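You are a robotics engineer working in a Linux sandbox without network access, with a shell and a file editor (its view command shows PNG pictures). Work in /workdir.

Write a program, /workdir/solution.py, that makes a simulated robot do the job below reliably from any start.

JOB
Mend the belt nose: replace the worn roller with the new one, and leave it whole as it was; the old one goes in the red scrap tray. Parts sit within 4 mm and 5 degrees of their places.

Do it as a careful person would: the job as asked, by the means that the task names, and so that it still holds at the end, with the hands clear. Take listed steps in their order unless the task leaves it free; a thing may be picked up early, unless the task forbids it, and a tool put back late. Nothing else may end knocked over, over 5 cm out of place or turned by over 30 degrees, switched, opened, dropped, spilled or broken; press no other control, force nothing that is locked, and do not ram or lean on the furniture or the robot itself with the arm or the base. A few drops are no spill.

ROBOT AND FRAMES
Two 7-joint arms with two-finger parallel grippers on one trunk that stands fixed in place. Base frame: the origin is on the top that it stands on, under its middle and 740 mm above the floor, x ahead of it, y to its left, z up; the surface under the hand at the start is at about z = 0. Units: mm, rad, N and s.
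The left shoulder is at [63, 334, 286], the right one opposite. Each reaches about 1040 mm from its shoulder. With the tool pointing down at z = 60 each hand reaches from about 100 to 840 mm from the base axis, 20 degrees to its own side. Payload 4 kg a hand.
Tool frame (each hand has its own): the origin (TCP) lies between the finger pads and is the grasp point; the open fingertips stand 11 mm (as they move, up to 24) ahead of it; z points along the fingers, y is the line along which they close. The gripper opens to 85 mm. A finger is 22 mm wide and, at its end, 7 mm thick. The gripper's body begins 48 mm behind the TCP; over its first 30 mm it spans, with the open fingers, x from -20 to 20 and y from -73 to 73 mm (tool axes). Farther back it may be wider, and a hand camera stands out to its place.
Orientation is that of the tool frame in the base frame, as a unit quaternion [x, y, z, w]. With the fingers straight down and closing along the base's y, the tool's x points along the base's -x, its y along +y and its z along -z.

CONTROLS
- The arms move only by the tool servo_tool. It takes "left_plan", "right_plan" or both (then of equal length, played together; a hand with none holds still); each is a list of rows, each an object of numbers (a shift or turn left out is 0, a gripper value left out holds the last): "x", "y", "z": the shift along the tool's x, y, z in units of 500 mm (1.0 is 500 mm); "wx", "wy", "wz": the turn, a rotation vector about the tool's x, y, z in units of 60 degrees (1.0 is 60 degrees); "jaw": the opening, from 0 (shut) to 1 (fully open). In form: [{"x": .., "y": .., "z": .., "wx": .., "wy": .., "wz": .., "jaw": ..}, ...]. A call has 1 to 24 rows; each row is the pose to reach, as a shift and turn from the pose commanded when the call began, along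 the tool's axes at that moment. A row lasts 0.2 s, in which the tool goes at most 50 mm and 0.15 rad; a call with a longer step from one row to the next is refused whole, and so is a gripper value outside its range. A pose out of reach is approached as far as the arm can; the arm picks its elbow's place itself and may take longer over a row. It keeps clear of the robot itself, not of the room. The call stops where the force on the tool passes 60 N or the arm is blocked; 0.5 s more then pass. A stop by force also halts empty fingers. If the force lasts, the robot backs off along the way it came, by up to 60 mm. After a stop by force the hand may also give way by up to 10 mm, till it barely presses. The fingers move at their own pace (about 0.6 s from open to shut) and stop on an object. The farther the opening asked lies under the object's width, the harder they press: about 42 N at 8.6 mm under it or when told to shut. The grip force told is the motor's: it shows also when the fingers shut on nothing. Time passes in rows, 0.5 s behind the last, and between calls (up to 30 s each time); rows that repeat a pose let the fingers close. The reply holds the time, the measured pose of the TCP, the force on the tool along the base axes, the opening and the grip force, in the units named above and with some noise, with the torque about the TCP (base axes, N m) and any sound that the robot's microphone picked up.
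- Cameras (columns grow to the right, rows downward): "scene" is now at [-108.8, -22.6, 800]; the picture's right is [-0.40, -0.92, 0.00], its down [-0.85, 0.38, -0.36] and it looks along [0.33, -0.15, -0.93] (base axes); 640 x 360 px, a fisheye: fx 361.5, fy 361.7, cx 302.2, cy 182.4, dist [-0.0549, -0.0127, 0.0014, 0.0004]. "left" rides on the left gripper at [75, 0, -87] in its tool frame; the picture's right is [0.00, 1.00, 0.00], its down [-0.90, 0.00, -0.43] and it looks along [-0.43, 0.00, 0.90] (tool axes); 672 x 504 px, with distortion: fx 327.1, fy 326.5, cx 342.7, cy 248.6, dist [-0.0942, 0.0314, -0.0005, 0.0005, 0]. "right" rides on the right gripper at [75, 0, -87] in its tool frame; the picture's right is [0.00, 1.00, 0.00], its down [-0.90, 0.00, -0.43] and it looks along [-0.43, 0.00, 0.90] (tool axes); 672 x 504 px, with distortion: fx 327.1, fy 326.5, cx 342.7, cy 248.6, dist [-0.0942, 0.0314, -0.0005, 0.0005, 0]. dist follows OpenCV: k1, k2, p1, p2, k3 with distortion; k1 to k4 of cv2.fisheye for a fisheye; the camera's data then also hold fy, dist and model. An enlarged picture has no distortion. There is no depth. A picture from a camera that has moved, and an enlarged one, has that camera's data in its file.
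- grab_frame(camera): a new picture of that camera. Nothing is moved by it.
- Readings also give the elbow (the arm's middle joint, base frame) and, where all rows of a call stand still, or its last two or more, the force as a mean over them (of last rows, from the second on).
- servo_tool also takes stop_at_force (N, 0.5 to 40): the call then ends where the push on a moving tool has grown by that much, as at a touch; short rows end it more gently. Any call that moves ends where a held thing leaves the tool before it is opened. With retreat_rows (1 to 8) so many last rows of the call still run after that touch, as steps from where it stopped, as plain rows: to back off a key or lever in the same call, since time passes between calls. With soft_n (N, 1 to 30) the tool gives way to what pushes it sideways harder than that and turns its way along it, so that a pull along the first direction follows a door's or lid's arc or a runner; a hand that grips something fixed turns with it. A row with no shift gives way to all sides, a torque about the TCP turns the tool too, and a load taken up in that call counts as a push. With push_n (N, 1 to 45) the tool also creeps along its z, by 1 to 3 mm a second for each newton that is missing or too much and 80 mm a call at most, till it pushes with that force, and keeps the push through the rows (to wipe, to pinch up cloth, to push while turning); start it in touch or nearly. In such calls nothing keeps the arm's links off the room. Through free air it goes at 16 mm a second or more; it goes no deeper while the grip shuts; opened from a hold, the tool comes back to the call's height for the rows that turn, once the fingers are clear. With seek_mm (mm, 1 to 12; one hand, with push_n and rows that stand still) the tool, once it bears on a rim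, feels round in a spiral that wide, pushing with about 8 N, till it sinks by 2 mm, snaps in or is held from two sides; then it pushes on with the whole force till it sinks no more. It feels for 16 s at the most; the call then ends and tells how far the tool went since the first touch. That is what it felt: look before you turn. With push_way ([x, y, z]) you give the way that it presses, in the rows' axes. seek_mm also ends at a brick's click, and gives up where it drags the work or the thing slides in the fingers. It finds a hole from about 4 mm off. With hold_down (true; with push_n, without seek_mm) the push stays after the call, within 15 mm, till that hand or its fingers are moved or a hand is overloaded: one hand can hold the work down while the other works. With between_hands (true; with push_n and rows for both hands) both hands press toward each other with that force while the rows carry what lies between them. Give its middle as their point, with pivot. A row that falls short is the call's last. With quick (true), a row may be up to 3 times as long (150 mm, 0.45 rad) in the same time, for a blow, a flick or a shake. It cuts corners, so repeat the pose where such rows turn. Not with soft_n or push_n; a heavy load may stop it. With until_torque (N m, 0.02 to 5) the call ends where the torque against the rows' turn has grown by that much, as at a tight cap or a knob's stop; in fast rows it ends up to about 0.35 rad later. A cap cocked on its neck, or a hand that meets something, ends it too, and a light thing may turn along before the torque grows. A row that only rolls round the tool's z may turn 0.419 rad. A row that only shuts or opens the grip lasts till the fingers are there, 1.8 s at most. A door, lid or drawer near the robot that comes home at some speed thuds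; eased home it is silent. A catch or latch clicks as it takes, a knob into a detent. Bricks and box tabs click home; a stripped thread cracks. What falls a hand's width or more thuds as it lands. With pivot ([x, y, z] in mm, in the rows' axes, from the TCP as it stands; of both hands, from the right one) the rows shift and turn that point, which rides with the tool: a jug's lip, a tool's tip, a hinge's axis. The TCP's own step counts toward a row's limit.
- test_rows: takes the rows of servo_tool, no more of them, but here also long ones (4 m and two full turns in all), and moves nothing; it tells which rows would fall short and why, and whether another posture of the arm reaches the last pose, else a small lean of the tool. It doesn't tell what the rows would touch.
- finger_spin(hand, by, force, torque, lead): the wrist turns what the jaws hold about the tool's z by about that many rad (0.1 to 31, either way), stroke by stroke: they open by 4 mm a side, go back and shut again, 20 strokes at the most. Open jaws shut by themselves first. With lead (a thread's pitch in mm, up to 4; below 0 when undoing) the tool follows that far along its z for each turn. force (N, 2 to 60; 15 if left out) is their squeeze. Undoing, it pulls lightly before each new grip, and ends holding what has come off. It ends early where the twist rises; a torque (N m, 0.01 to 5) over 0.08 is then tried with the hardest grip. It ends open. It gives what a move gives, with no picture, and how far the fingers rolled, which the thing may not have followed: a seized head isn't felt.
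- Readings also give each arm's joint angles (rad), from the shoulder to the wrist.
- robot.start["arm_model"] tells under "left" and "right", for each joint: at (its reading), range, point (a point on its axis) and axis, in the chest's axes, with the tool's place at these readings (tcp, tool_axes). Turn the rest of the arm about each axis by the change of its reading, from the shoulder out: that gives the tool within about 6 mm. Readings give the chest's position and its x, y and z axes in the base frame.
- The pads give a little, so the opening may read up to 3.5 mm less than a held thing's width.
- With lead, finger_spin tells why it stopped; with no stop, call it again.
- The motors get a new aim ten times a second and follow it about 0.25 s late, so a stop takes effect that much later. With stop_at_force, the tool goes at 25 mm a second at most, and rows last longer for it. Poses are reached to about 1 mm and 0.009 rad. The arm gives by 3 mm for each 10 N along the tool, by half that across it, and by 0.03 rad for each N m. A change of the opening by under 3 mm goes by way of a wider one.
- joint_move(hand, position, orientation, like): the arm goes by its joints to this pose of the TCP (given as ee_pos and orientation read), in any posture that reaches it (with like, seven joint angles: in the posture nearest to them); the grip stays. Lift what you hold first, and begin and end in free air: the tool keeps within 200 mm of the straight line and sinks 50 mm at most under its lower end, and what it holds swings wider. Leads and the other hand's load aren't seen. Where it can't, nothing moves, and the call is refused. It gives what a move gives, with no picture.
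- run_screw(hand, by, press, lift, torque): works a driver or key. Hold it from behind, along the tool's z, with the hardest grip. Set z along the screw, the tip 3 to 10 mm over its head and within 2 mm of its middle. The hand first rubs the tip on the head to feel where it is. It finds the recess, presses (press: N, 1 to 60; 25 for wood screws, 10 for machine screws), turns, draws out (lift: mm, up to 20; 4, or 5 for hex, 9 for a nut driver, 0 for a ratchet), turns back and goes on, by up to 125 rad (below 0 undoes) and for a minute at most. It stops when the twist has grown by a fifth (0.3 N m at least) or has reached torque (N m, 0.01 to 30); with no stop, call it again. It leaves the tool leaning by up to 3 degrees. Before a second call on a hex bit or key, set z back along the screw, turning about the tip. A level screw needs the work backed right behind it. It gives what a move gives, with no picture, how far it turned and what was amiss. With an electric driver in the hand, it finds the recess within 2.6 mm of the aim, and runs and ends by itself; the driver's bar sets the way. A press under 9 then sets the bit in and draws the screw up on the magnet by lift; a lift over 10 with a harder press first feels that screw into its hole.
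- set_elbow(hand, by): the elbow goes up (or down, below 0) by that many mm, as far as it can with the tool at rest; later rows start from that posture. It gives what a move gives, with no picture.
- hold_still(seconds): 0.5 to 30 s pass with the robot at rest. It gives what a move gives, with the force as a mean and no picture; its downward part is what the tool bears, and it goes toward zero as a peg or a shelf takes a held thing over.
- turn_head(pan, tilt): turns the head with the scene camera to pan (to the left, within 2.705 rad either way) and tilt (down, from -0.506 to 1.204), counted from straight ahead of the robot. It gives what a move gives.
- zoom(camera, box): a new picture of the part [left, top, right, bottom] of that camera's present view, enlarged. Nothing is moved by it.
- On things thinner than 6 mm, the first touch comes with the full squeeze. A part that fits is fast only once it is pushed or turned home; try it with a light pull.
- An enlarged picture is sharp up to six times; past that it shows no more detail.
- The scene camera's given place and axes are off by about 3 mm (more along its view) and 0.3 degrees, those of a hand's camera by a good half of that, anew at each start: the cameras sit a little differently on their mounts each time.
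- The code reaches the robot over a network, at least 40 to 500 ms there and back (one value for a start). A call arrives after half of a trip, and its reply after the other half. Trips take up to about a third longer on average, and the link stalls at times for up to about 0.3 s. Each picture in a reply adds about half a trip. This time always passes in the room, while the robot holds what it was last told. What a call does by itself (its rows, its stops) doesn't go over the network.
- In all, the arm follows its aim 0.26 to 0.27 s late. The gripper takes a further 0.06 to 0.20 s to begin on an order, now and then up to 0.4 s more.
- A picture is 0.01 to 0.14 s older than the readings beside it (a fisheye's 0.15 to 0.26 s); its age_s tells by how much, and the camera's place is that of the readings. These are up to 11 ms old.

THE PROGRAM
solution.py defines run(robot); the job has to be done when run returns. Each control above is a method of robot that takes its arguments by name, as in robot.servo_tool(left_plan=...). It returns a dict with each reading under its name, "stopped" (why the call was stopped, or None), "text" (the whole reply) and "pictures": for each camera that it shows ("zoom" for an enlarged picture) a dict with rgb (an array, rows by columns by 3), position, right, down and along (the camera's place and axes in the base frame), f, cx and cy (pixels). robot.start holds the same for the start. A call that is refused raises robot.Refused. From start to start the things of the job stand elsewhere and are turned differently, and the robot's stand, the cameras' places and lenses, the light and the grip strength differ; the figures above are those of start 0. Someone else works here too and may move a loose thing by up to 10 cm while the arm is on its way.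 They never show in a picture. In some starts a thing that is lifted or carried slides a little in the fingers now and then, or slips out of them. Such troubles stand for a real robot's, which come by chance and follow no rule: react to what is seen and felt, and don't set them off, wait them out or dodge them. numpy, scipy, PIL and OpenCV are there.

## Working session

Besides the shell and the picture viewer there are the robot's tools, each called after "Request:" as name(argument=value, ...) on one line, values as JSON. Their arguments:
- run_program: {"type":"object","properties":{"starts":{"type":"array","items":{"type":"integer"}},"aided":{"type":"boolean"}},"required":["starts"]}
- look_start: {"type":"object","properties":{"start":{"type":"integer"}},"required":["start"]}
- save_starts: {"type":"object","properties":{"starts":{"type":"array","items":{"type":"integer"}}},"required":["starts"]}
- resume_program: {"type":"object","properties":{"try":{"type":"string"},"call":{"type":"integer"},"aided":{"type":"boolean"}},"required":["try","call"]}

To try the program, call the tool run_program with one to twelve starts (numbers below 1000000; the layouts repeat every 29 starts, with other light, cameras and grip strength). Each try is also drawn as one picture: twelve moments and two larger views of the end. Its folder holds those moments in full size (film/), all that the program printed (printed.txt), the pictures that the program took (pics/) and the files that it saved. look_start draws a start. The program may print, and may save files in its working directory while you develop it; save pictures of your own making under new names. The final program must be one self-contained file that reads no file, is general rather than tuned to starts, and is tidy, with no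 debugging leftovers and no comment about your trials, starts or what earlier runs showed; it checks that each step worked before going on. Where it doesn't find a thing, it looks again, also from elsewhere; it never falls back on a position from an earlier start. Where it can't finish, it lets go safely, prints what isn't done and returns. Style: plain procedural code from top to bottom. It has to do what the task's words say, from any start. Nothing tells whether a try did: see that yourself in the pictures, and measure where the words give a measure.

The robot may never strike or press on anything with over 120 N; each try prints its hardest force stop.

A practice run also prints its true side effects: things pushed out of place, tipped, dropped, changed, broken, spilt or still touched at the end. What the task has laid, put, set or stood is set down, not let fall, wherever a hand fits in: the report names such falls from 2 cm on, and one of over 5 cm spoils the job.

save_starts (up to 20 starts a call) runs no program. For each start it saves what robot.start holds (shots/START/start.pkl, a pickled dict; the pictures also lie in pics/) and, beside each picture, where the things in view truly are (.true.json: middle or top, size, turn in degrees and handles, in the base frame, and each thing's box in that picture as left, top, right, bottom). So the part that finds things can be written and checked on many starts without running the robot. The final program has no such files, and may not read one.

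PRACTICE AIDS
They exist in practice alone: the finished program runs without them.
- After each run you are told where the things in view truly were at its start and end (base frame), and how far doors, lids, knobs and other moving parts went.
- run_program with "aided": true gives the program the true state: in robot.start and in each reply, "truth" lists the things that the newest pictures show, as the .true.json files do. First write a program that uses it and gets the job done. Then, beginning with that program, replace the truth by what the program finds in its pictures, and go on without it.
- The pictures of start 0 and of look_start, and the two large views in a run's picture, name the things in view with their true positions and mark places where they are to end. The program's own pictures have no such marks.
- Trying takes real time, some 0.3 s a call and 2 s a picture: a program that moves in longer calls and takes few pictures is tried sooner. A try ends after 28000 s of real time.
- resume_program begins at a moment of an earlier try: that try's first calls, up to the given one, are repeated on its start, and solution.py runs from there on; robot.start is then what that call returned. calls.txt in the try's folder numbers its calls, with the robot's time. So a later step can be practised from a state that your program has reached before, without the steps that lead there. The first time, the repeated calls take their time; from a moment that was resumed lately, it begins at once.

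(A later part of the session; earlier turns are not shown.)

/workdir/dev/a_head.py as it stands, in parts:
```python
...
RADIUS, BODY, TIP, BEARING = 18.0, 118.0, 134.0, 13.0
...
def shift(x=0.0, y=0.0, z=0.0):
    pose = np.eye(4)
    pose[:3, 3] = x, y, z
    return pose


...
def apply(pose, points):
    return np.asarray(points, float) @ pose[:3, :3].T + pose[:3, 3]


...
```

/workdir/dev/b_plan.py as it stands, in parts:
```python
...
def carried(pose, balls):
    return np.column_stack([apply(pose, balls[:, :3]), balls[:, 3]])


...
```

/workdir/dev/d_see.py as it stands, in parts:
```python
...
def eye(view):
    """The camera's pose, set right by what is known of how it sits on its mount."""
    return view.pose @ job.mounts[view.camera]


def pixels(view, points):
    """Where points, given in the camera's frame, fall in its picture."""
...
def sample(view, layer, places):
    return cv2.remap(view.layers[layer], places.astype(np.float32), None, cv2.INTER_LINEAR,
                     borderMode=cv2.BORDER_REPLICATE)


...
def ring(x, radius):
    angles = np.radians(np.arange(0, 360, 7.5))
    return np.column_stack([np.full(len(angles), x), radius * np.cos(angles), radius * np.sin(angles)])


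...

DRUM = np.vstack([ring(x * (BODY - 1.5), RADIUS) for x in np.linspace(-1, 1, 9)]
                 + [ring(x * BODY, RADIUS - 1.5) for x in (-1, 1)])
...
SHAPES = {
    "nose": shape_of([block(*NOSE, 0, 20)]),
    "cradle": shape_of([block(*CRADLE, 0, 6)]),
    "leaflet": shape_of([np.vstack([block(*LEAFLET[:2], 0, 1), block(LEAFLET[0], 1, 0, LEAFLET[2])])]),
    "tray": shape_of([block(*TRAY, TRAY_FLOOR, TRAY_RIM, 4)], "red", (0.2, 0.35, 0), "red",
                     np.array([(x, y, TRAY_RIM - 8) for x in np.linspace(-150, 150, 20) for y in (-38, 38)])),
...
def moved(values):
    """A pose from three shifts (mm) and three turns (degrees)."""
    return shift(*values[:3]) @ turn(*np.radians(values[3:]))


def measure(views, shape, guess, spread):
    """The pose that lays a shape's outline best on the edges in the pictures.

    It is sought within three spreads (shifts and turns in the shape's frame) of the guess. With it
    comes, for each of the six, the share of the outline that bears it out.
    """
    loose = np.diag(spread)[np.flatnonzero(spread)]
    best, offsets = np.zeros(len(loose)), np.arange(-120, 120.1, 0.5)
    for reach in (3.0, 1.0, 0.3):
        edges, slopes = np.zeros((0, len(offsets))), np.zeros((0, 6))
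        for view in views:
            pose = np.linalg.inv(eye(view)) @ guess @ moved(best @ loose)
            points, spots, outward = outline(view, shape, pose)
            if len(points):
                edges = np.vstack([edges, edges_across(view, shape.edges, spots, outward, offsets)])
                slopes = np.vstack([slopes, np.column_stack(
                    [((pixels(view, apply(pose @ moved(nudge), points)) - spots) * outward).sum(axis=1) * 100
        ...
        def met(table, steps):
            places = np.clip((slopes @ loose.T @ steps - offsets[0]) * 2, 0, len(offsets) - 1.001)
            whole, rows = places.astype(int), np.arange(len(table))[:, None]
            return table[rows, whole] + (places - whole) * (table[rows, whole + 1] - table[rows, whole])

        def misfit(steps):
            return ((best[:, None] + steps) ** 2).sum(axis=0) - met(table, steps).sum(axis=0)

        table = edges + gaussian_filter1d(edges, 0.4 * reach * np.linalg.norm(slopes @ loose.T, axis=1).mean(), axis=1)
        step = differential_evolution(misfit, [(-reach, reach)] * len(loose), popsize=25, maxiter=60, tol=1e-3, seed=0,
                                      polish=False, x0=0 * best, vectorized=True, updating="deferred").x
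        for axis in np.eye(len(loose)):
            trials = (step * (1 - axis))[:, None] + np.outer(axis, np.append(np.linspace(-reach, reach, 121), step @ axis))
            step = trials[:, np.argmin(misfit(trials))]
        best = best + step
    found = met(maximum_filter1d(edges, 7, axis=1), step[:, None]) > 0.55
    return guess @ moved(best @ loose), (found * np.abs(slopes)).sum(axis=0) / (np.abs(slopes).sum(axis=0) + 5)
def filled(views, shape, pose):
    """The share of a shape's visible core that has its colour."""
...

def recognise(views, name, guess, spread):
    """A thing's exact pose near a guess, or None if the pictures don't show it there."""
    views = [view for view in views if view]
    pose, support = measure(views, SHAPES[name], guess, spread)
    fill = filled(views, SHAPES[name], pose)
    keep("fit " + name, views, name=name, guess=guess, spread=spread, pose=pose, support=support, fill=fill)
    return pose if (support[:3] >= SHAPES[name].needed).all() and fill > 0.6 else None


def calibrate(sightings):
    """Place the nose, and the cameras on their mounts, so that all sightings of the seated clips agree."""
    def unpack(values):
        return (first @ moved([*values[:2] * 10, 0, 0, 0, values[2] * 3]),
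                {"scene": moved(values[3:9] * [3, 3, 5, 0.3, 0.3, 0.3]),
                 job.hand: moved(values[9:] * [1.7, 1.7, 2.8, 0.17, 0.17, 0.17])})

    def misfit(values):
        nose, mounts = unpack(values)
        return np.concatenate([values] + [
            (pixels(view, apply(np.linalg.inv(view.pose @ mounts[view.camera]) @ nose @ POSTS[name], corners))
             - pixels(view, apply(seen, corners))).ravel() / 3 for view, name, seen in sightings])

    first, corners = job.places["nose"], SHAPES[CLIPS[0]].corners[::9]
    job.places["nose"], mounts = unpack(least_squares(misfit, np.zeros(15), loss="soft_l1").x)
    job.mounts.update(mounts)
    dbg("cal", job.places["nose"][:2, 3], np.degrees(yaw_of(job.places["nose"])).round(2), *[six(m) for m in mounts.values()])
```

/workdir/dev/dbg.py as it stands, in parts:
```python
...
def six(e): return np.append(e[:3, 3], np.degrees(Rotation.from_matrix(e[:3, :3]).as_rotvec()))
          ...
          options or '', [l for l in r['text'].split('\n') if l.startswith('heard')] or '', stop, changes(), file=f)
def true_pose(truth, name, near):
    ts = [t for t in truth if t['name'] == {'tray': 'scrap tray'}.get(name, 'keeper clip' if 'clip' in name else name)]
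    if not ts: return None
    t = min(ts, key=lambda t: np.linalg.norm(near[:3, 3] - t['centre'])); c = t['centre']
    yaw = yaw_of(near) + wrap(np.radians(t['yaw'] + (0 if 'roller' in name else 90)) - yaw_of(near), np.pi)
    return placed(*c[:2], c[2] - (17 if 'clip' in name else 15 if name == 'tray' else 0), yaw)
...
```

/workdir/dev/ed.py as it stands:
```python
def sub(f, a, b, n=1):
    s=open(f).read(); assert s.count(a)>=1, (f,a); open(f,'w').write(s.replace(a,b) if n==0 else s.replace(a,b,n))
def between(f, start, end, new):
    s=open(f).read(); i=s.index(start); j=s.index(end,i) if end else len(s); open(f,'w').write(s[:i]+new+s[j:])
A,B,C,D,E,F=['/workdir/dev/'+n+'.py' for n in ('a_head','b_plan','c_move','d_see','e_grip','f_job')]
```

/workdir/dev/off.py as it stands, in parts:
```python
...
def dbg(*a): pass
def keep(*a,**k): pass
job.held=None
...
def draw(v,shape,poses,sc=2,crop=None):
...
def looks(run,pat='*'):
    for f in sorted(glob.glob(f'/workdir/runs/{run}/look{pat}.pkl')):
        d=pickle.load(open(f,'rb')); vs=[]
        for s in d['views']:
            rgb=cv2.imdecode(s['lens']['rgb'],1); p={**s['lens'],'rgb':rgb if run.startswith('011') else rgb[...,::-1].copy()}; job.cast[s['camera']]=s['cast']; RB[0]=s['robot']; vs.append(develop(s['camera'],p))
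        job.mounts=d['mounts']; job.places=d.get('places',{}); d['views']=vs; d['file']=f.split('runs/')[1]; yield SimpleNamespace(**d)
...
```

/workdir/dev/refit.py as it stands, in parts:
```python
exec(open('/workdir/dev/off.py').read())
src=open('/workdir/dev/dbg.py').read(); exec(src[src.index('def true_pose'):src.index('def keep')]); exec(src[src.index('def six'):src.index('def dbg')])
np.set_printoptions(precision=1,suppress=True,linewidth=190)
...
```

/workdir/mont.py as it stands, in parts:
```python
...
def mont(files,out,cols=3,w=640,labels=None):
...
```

View /tmp/m1.png

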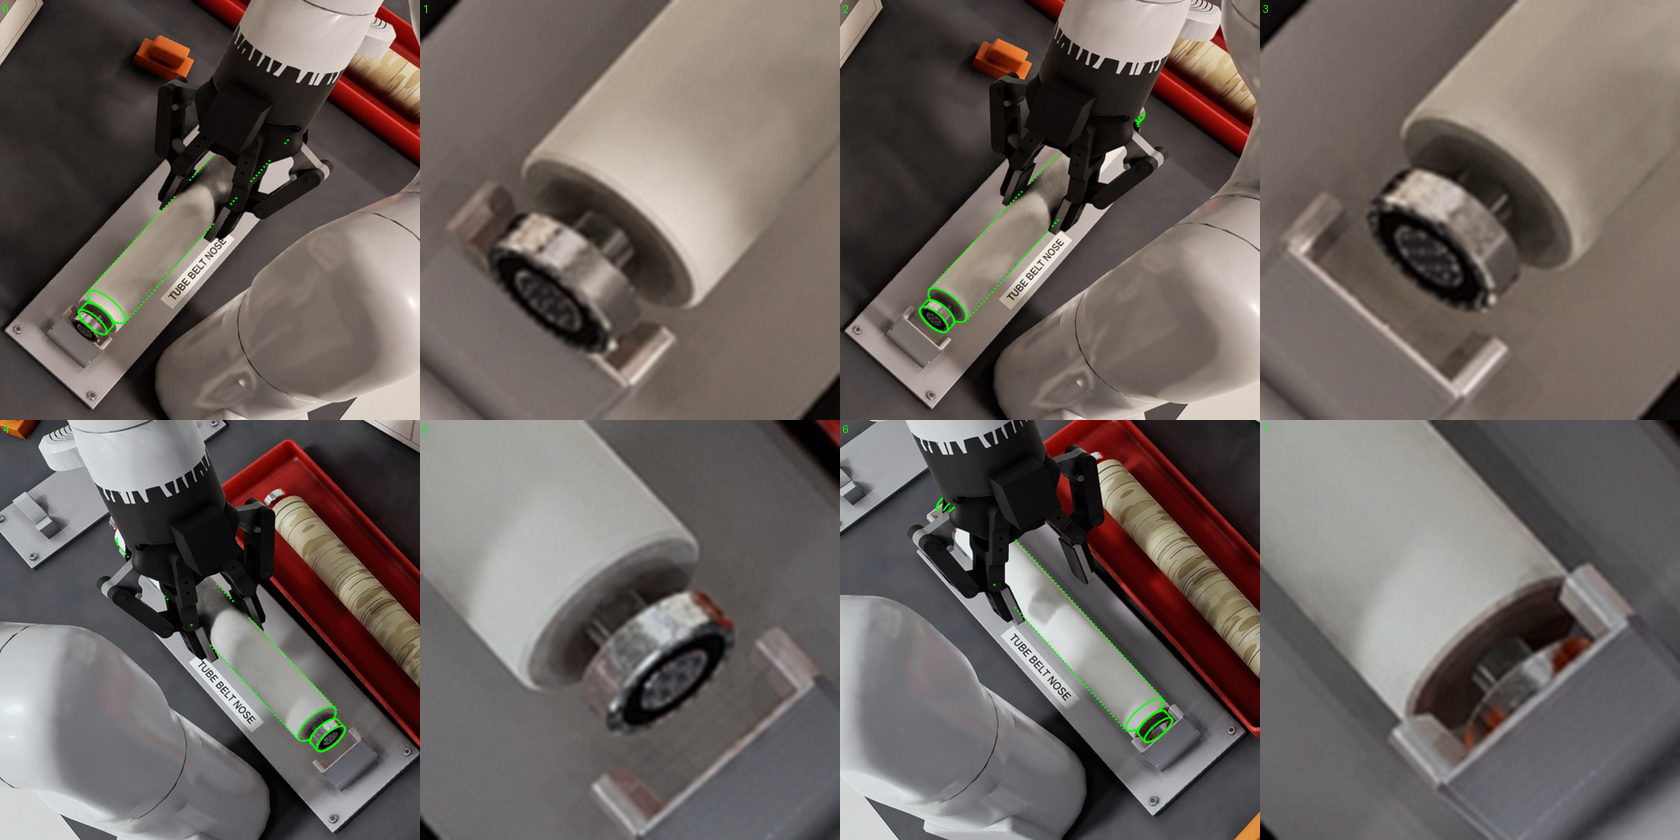

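```bash
cd /workdir && python3 - <<'X'
exec(open('/workdir/dev/ed.py').read())
sub(D,'for reach in (3.0, 1.0, 0.3):','for reach, blur in PASSES:')
sub(D,'gaussian_filter1d(edges, 0.4 * reach * np.linalg.norm','gaussian_filter1d(edges, blur * np.linalg.norm')
sub(D,'def measure(','PASSES = (3.0, 1.2), (1.0, 0.4), (4.0, 0.12), (0.4, 0.12)\n\n\ndef measure(')
sub(D,'''DRUM = np.vstack([ring(x * (BODY - 1.5), RADIUS) for x in np.linspace(-1, 1, 9)]''','''DRUM = np.vstack([ring(x * (BODY - 1.5), RADIUS - 0.2) for x in np.linspace(-1, 1, 9)]''')
X
cat > /tmp/t3.py <<'E'
exec(open('/workdir/dev/off.py').read())
src=open('/workdir/dev/dbg.py').read(); exec(src[src.index('def true_pose'):src.index('def keep')]); exec(src[src.index('def six'):src.index('def dbg')])
exec(sys.argv[1])
S=SHAPES[NEW]; rng=np.random.default_rng(0); bad=0; t0=time.time(); n=0
for L in looks('014*','*new_roller'):
    T=true_pose(L.truth,NEW,L.pose); held=L.held==NEW
    if not held and abs(T[2,3]-40)<15 and T[2,3]>35: continue
    if L.time<20: continue
    e=six(np.linalg.inv(T)@L.pose); G=shift(*(T[:3,3]-L.pose[:3,3]))@L.pose; out=''
    sp=np.array((5, 0.5, 3, 0, 3.5, 0.3) if held else (5, 3, 4, 0, 1, 1.5))
    for k in range(3):
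        m,sup=measure(L.views,S,G@moved(sp*rng.uniform(-1,1,6)*[2.5,1,2,0,1,1]),sp); e=six(np.linalg.inv(T)@m)[:3]; out+=f' {e} {(sup[:3]*100).astype(int)} |'; bad+=abs(e[0])>2 or abs(e[1])>2 or abs(e[2])>3; n+=1
    print(L.file[9:19],'H' if held else ' ',out.replace('  ',' '))
print(bad,n,(time.time()-t0)/n)
E
python3 /tmp/t3.py "pass" > /tmp/o1 & python3 /tmp/t3.py "PASSES=((3,1.2),(1,.4),(.3,.12))" > /tmp/o2; wait; cat /tmp/o1; tail -1 /tmp/o2
```

```text
87/look20_    [-1. -0.2 -1.4] [93 95 92] | [-1. -0.2 -1.5] [92 96 92] | [-1. -0.2 -1.6] [92 94 92] |
87/look21_ H  [ 0.2 -0. -1.2] [97 92 94] | [ 0. 0. -1.] [98 92 94] | [ 0.2 -0. -1.2] [97 93 94] |
87/look24_ H  [ 0.5 -0.2 -2.1] [97 94 96] | [ 0.1 -0.2 -1.8] [97 95 96] | [-0. -0.1 -1.6] [97 94 94] |
87/look25_ H  [ 7.7 -0.1 4. ] [90 72 67] | [ 7.5 0.3 -3.4] [65 89 78] | [-0.1 0.2 -2. ] [67 89 80] |
87/look26_ H  [ 8.2 0.1 -1.6] [93 70 69] | [ 8.2 0.1 -0.7] [92 67 67] | [-0.1 0.2 -2.1] [68 88 79] |
87/look29_ H  [11.6 -0.6 -2.4] [67 91 83] | [-5.7 -0.6 -0.4] [63 87 82] | [ 0. -0.6 -1. ] [74 91 88] |
87/look30_ H  [ 4.1 -0.6 -1.3] [64 91 83] | [ 6.9 -0.6 -1.4] [72 92 86] | [-0.1 -0.6 -0.9] [74 90 87] |
87/look33_ H  [-0.  0.1 -1.1] [95 95 94] | [-0.  0.1 -1. ] [95 95 95] | [ 0.  0.1 -1.1] [95 93 92] |
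90/look20_    [ 0.5 -0.6 0.8] [87 82 87] | [ 0.4 -0.9 -0.3] [82 84 86] | [ 0.5 -0.5 1. ] [87 85 88] |
90/look21_ H  [-0.5 -0. -1.2] [60 81 56] | [ 7. -0.1 -1.1] [33 74 52] | [ 7.1 -0.1 -1.1] [36 74 53] |
98/look05_    [ -3.3 -1.5 -11. ] [66 66 67] | [-3.  0.7 -8.3] [61 65 66] | [-2.2 -7.4 1.8] [66 71 70] |
98/look21_    [-1. -0.8 -1.1] [69 86 74] | [-1.1 -0.8 -1.1] [70 87 76] | [-1.1 -0.9 -0.9] [71 87 76] |
98/look22_    [-1.4 -0.5 -1.9] [83 71 63] | [-1.6 -5.4 -3.1] [76 67 77] | [-0.2 -1.2 4. ] [58 73 68] |
98/look23_    [-0.8 -0.9 0.4] [73 88 75] | [-0.8 -1.  0.6] [74 90 79] | [-1.1 -0.8 -0.9] [65 83 72] |
98/look24_ H  [ 7.9 0. -0.6] [59 87 80] | [ 8.  0. -0.8] [59 88 83] | [ 0.6 0.1 -1.1] [88 90 90] |
98/look27_ H  [-0.2 -0.2 -0.9] [92 93 94] | [-0.2 -0.2 -0.8] [92 94 95] | [ 7.1 -0.2 -0.8] [54 89 81] |
98/look30_ H  [ 0.4 -0.3 -1.6] [90 94 94] | [ 0.5 -0.3 -1.5] [94 95 95] | [ 7.8 -0.4 -1.5] [57 92 84] |
98/look33_ H  [-0.5 -0.2 -0.8] [92 94 95] | [-0.5 -0.2 -0.8] [92 94 95] | [-0.4 -0.1 -0.8] [92 95 95] |
19 54 0.9153427371272335
24 54 0.6632542875077989
```

```bash
cd /workdir && cat > /tmp/t4.py <<'E'
exec(open('/workdir/dev/off.py').read())
ims=[]
for run,n in (('014_start90',21),('014_start87',25),('014_start87',30),('014_start98',24),('014_start98',22),('014_start90',20)):
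    L=next(looks(run,f'{n}_*')); v=L.views[0]; im=np.array(draw(v,SHAPES[NEW],[L.pose],1))
    b=carried(np.linalg.inv(eye(v)),v.robot); p=pixels(v,b[:,:3])
    for q,bb in zip(p,b):
        if bb[2]>50: cv2.circle(im,tuple(np.int32(q)),int(v.lens['f']*bb[3]/bb[2]),(255,0,255),1)
    ims.append(Image.fromarray(im))
mont(ims,'/tmp/m1.png',3,560)
E
python3 /tmp/t4.py
```

```text
(no output)
```

View /tmp/m1.png

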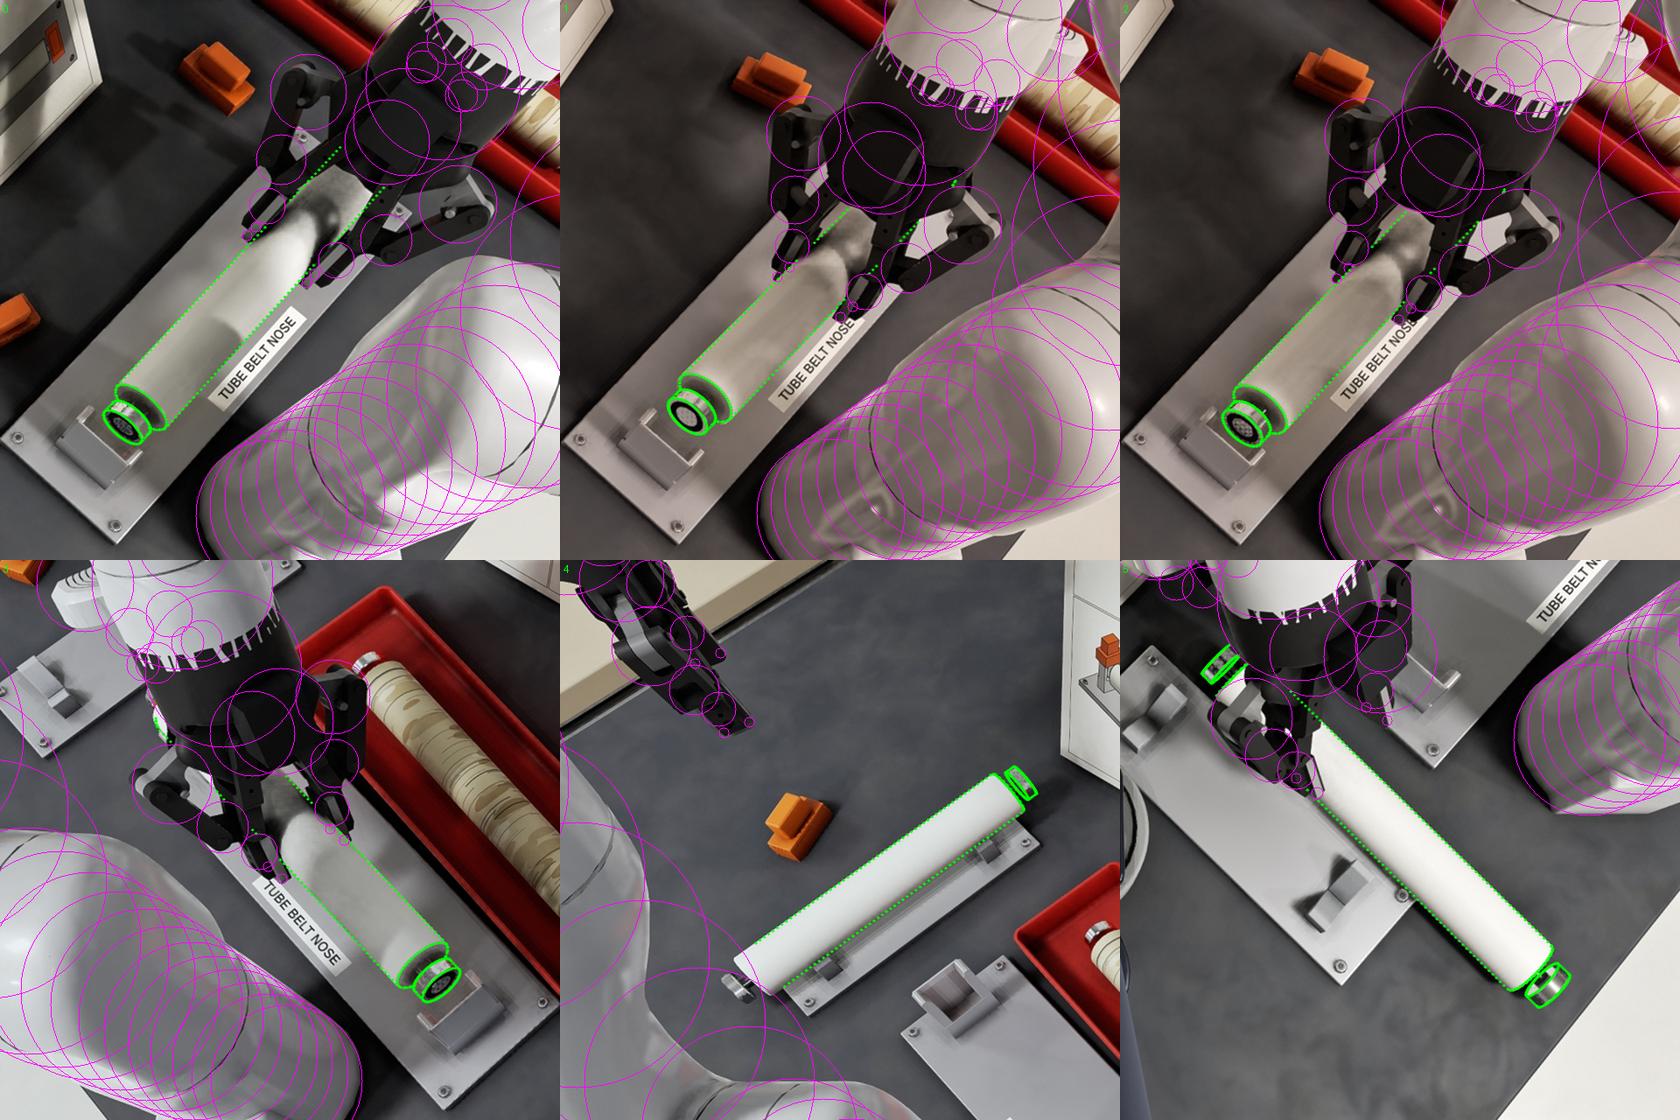

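```bash
cd /workdir && python3 - <<'X'
exec(open('/workdir/dev/ed.py').read())
sub(D,'for reach, blur in PASSES:','for reach in (3.0, 1.0, 0.3):')
sub(D,'gaussian_filter1d(edges, blur * np.linalg.norm','gaussian_filter1d(edges, 0.4 * reach * np.linalg.norm')
sub(D,'PASSES = (3.0, 1.2), (1.0, 0.4), (4.0, 0.12), (0.4, 0.12)\n\n\n','')
between(D,'def recognise','def calibrate','''def recognise(views, name, guesses, spread):
    """A thing's exact pose near one of the guesses, or None if the pictures don't show it there."""
    def best(starts, spread):
        return max((measure(views, shape, start, spread) for start in starts),
                   key=lambda fit: fit[1][:3].sum() + filled(views, shape, fit[0]))

    views, shape = [view for view in views if view], SHAPES[name]
    pose, support = best(guesses, spread)
    if name == NEW and spread[0]:
        # The drum's end and the bearing's two faces are easily taken for one another.
        pose, support = best([pose @ shift(x) for x in (0, -8, 8, -16, 16)], np.multiply(spread, (0.25, 1, 0.6, 1, 0.6, 1)))
    fill = filled(views, shape, pose)
    keep("fit " + name, views, name=name, guess=guesses[0], guesses=guesses, spread=spread, pose=pose, support=support, fill=fill)
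    return pose if (support[:3] >= shape.needed).all() and fill > 0.6 else None


''')
s=open('/tmp/t3.py').read()
s=s.replace("m,sup=measure(L.views,S,G@moved(sp*rng.uniform(-1,1,6)*[2.5,1,2,0,1,1]),sp);","recognise(L.views,NEW,[G@moved(sp*rng.uniform(-1,1,6)*[2.5,1,2,0,1,1])],sp); m,sup=K['pose'],K['support'];").replace("exec(sys.argv[1])","K={}\ndef keep(*a,**k): K.update(k)\nexec(sys.argv[1])")
open('/tmp/t3.py','w').write(s)
X
cat > /tmp/alt.py <<'E'
def edges_across(view, layer, spots, outward, offsets):
    values = sample(view, layer, spots[:, None] + outward[:, None] * offsets[:, None])
    drop = -gaussian_filter1d(values, 2, axis=1, order=1) * 2
    drop, faint = np.maximum(drop, -drop), 0.05
    return drop / (faint + maximum_filter1d(drop, 13, axis=1))
E
export OMP_NUM_THREADS=1; python3 /tmp/t3.py "pass" > /tmp/o1 & python3 /tmp/t3.py "exec(open('/tmp/alt.py').read())" > /tmp/o2; wait; cat /tmp/o1; cat /tmp/o2 | cut -c1-105
```

```text
87/look20_    [-1. -0.2 -1.4] [93 95 92] | [-1. -0.2 -1.5] [92 96 92] | [-1. -0.2 -1.6] [92 94 92] |
87/look21_ H  [ 0.2 -0. -1.2] [97 92 94] | [-0. -0. -1.1] [98 92 94] | [ 0.2 -0. -1.2] [97 93 94] |
87/look24_ H  [ 0.5 -0.2 -2.1] [97 94 96] | [ 0.1 -0.2 -1.8] [97 95 96] | [ 0.2 -0.2 -1.8] [97 93 95] |
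87/look25_ H  [ 7.7 -0.1 4. ] [90 72 67] | [ 7.5 0.3 -3.4] [66 90 80] | [-0.2 0.2 -1.9] [67 88 79] |
87/look26_ H  [ 8.2 0.1 -1.6] [93 70 69] | [ 8.2 0.1 -0.7] [92 67 67] | [ 0.4 0.2 -2.1] [66 88 78] |
87/look29_ H  [ 0. -0.6 -0.9] [75 91 88] | [ 0. -0.6 -0.9] [75 91 88] | [-0.1 -0.6 -0.9] [74 89 86] |
87/look30_ H  [ 0.1 -0.7 -1. ] [75 92 88] | [ 0.1 -0.6 -1. ] [75 91 88] | [ 0.2 -0.6 -1. ] [75 90 87] |
87/look33_ H  [ 0.1 0.1 -1.1] [95 93 93] | [-0.  0.1 -1. ] [95 94 94] | [ 0.1 0.1 -1.1] [95 94 94] |
90/look20_    [ 0.5 -0.6 0.8] [87 83 87] | [ 0.6 -0.5 1. ] [87 84 88] | [ 0.5 -0.5 1. ] [87 85 88] |
90/look21_ H  [-0.6 -0.1 -1.2] [60 83 59] | [-0.6 -0. -1.2] [61 82 58] | [-0.6 -0. -1.2] [61 83 60] |
98/look05_    [ -3.4 -1.9 -11.6] [66 66 67] | [-3.2 -0.5 -9.7] [63 66 67] | [-2.4 -8.5 0.5] [66 73 72] |
98/look21_    [-1.1 -0.8 -1.1] [69 87 75] | [-1.1 -0.8 -1.1] [70 87 76] | [-1.1 -0.9 -0.9] [71 87 76] |
98/look22_    [-1.4 -0.5 -1.9] [83 71 63] | [-1.6 -5.4 -3.1] [76 67 77] | [-0.2 -1.2 4. ] [58 73 68] |
98/look23_    [-0.8 -0.9 0.4] [73 88 75] | [-0.8 -1.  0.6] [74 90 79] | [-0.8 -1.  0.6] [74 90 80] |
98/look24_ H  [ 0.4 0.1 -1.1] [87 87 87] | [ 0.5 0.1 -1.2] [90 92 92] | [ 0.6 0.1 -1.1] [88 90 90] |
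98/look27_ H  [-0.2 -0.2 -0.9] [92 93 94] | [-0.2 -0.2 -0.8] [92 94 95] | [-0.2 -0.1 -0.9] [93 94 94] |
98/look30_ H  [ 0.4 -0.3 -1.6] [90 94 94] | [ 0.5 -0.3 -1.5] [94 95 95] | [ 0.5 -0.3 -1.5] [93 95 95] |
98/look33_ H  [-0.5 -0.2 -0.8] [92 94 95] | [-0.5 -0.2 -0.8] [92 94 95] | [-0.4 -0.1 -0.8] [92 95 95] |
9 54 3.5532507763968573
87/look20_    [-1. -0.2 -1.4] [91 94 88] | [-1. -0.2 -1.4] [90 93 88] | [-1. -0.2 -1.6] [90 93 88] |
87/look21_ H  [ 0.1 -0. -1.1] [94 83 86] | [ 0.1 -0. -1.1] [95 85 88] | [ 0.2 -0. -1.1] [94 86 88] |
87/look24_ H  [ 0.1 -0.2 -1.7] [91 89 89] | [ 0.3 -0.2 -2. ] [91 90 90] | [ 0.1 -0.2 -1.8] [90 88 89] |
87/look25_ H  [ 8.5 -0.1 3.3] [83 46 50] | [-0.3 0.3 -1.8] [60 75 70] | [ 0.1 0.3 -2.1] [60 71 66] |
87/look26_ H  [ 0.3 0.2 -2.2] [59 72 68] | [ 8.2 0.1 -1.1] [87 49 54] | [-0.3 0.3 -1.7] [59 75 71] |
87/look29_ H  [-0.1 -0.6 -0.8] [70 85 83] | [-0.2 -0.6 -0.8] [69 85 83] | [-0.1 -0.6 -0.9] [68 85 83] |
87/look30_ H  [-0.1 -0.6 -0.9] [67 86 82] | [ 0. -0.6 -0.9] [69 83 81] | [ 0.2 -0.6 -1. ] [71 83 81] |
87/look33_ H  [ 0.  0. -1.1] [91 84 85] | [ 0.  0.1 -1. ] [91 84 84] | [-0.1 0.1 -1.1] [91 88 88] |
90/look20_    [ 0.5 -0.6 0.8] [82 68 79] | [ 0.5 -0.5 0.9] [82 69 79] | [ 0.5 -0.5 1. ] [81 68 78] |
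90/look21_ H  [-0.7 -0.1 -1.6] [88 78 82] | [ 0.2 -0.1 -1.7] [69 76 86] | [-0.6 -0. -1.2] [57 78 55] |
98/look05_    [ -3.3 -2.2 -11.7] [60 57 61] | [-2.1 -4.7 2.6] [54 41 49] | [-2.3 -7.7 1.5] [62 67 68] |
98/look21_    [ 7.1 -1.2 0.8] [48 79 68] | [-1. -1.2 0.4] [62 74 58] | [-0.9 -1.1 0.4] [62 76 57] |
98/look22_    [-1. -0.4 -2.9] [79 56 47] | [-1.1 -0.2 -3.7] [79 57 47] | [-0.3 -1.2 3.7] [54 67 62] |
98/look23_    [-0.8 -1.  0.7] [67 71 58] | [-0.8 -0.9 0.5] [66 72 56] | [-1. -0.9 0.5] [63 74 56] |
98/look24_ H  [ 0.4 0.1 -1.1] [79 72 75] | [ 0.4 0.1 -1.2] [76 72 75] | [ 0.4 0.1 -1.1] [79 72 76] |
98/look27_ H  [-0.3 -0.2 -0.8] [88 89 91] | [-0.2 -0.2 -0.8] [89 88 91] | [-0.1 -0.2 -0.8] [89 89 91] |
98/look30_ H  [ 0.4 -0.3 -1.6] [86 89 91] | [ 0.5 -0.3 -1.5] [86 89 91] | [ 0.4 -0.3 -1.5] [86 89 91] |
98/look33_ H  [-0.5 -0.2 -0.9] [88 90 92] | [-0.5 -0.1 -0.8] [87 90 92] | [-0.4 -0.1 -1. ] [88 89 92] |
8 54 3.320584107328344
```

```bash
cd /workdir && cat > /tmp/alt.py <<'E'
_in=in_sight
def in_sight(view,rays):
    ok=_in(view,rays)
    if view.camera!='scene':
        T=apply(view.pose,rays); loc=apply(np.linalg.inv(L.tool),T); ok&=(loc[:,0]-75)>-1.45*(loc[:,2]+87)
    return ok
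E
cat > /tmp/alt2.py <<'E'
exec(open('/tmp/alt.py').read())
def edges_across(view, layer, spots, outward, offsets):
    values = sample(view, layer, spots[:, None] + outward[:, None] * offsets[:, None])
    drop = -gaussian_filter1d(values, 2, axis=1, order=1) * 2
    drop, faint = np.maximum(drop, -drop), 0.03
    e= drop / (faint + maximum_filter1d(drop, 25, axis=1))
    return e
E
export OMP_NUM_THREADS=1; python3 /tmp/t3.py "exec(open('/tmp/alt.py').read())" > /tmp/o1 & python3 /tmp/t3.py "exec(open('/tmp/alt2.py').read())" > /tmp/o2; wait; cat /tmp/o1| cut -c1-105; grep -E "87/look2[56]|98/look(05|22|21)|90|^[0-9]* 54" /tmp/o2 | cut -c1-105
```

```text
87/look20_    [-1. -0.2 -1.4] [93 95 92] | [-1. -0.2 -1.5] [92 96 92] | [-1. -0.2 -1.6] [92 94 92] |
87/look21_ H  [-0.2 -0. -1. ] [97 92 93] | [-0.2 0.1 -0.9] [96 94 94] | [ 0.2 -0. -1.1] [97 92 92] |
87/look24_ H  [ 0.1 -0.2 -1.8] [97 94 96] | [ 0.1 -0.2 -1.8] [97 95 96] | [ 0.1 -0.2 -1.8] [97 94 96] |
87/look25_ H  [ 7.9 0.3 -3.6] [67 90 83] | [-0.2 0.3 -1.9] [68 91 83] | [-0.4 0.3 -1.9] [70 92 84] |
87/look26_ H  [ 7.9 0.3 -3.5] [68 90 82] | [ 0.9 0.2 -2.6] [67 92 84] | [ 0.5 0.2 -2.3] [67 92 84] |
87/look29_ H  [-0. -0.5 -0.9] [74 92 88] | [ 0.2 -0.6 -1.1] [75 92 88] | [ 0.5 -0.6 -1.2] [77 92 89] |
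87/look30_ H  [ 7.5 -0.6 -1.9] [73 93 86] | [ 0.1 -0.6 -1. ] [75 92 89] | [ 0.2 -0.6 -0.9] [74 92 89] |
87/look33_ H  [ 0.1 0.1 -1.1] [96 95 96] | [ 0.2 0.1 -1.2] [96 93 95] | [ 0.3 0.1 -1.2] [96 94 95] |
90/look20_    [ 0.5 -0.6 0.8] [87 83 87] | [ 0.6 -0.5 1. ] [87 84 88] | [ 0.5 -0.5 1. ] [87 85 88] |
90/look21_ H  [-0.6 -0.1 -1.2] [60 83 59] | [-0.6 -0. -1.2] [61 82 58] | [-0.6 -0. -1.2] [61 83 60] |
98/look05_    [ -3.4 -1.9 -11.6] [66 66 67] | [-3.2 -0.5 -9.7] [63 66 67] | [-2.4 -8.5 0.5] [66 73 72] |
98/look21_    [-0.8 -1.1 0.3] [71 89 81] | [-0.8 -1.1 0.4] [73 89 83] | [-0.9 -1.1 0.3] [70 90 82] |
98/look22_    [-1.4 -0.5 -1.9] [83 71 63] | [-1.6 -5.4 -3.1] [76 67 77] | [-0.2 -1.2 4. ] [58 73 68] |
98/look23_    [-0.8 -0.9 0.4] [73 88 75] | [-0.8 -1.  0.6] [74 90 79] | [-0.8 -1.  0.6] [74 90 80] |
98/look24_ H  [-0.2 0. -0.8] [82 92 90] | [ 0.1 -0. -0.9] [87 93 92] | [ 0.1 0. -0.9] [83 92 91] |
98/look27_ H  [-0.4 -0.2 -0.7] [92 94 94] | [-0.6 -0.2 -0.6] [92 94 94] | [-0.5 -0.2 -0.5] [92 94 94] |
98/look30_ H  [-0.1 -0.4 -1.2] [91 94 94] | [-0.1 -0.4 -1.1] [92 94 94] | [-0.3 -0.4 -1.1] [89 93 93] |
98/look33_ H  [-0.9 -0.3 -0.5] [92 95 95] | [-0.9 -0.2 -0.5] [92 95 95] | [-0.8 -0.2 -0.7] [92 95 94] |
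8 54 3.621777472672639
87/look24_ H  [ 0.2 -0.1 -1.8] [95 92 94] | [ 0.1 -0.2 -1.8] [96 90 94] | [ 0.1 -0.1 -1.8] [95 88 92] |
87/look25_ H  [-0.3 0.2 -1.8] [57 83 77] | [ 0.2 0.2 -2.2] [56 82 75] | [ 0.2 0.2 -2.2] [58 81 75] |
87/look26_ H  [ 0.1 0.3 -2.1] [57 82 76] | [ 7.2 -0.  4.7] [81 63 60] | [-0.2 0.3 -1.9] [58 81 76] |
90/look20_    [ 0.5 -0.6 0.8] [81 68 78] | [ 0.5 -0.7 0.6] [80 69 78] | [ 0.5 -0.6 0.9] [80 69 78] |
90/look21_ H  [ 9.7 -0.1 -1.2] [56 78 74] | [-0.7 0. -1.7] [90 79 87] | [ 0.1 -0.1 -1.8] [71 76 86] |
98/look05_    [ 5. -6.3 -6.5] [52 38 38] | [-3.1 -0.6 -9.8] [55 56 58] | [-2.1 -6.2 3.3] [61 66 66] |
98/look21_    [-0.8 -1.2 0.4] [68 80 68] | [-0.8 -1.1 0.5] [67 82 68] | [-1. -1.1 0.4] [68 79 66] |
98/look22_    [-0.4 -1.1 3.5] [54 65 61] | [-1.1 -0.1 -4. ] [73 54 45] | [-1.7 -0.6 -1. ] [70 56 49] |
98/look27_ H  [-0.9 -0.3 -0.4] [81 90 89] | [-0.8 -0.3 -0.5] [81 90 88] | [-0.9 -0.2 -0.5] [81 91 89] |
98/look30_ H  [-0.1 -0.3 -1.2] [87 91 91] | [ 0.1 -0.3 -1.2] [88 90 91] | [ 0.4 -0.4 -1.4] [89 92 93] |
98/look33_ H  [-0.5 -0.2 -0.8] [90 90 92] | [-1.2 -0.3 -0.4] [89 91 92] | [-0.6 -0.2 -0.8] [90 90 92] |
7 54 3.7538038977870234
```

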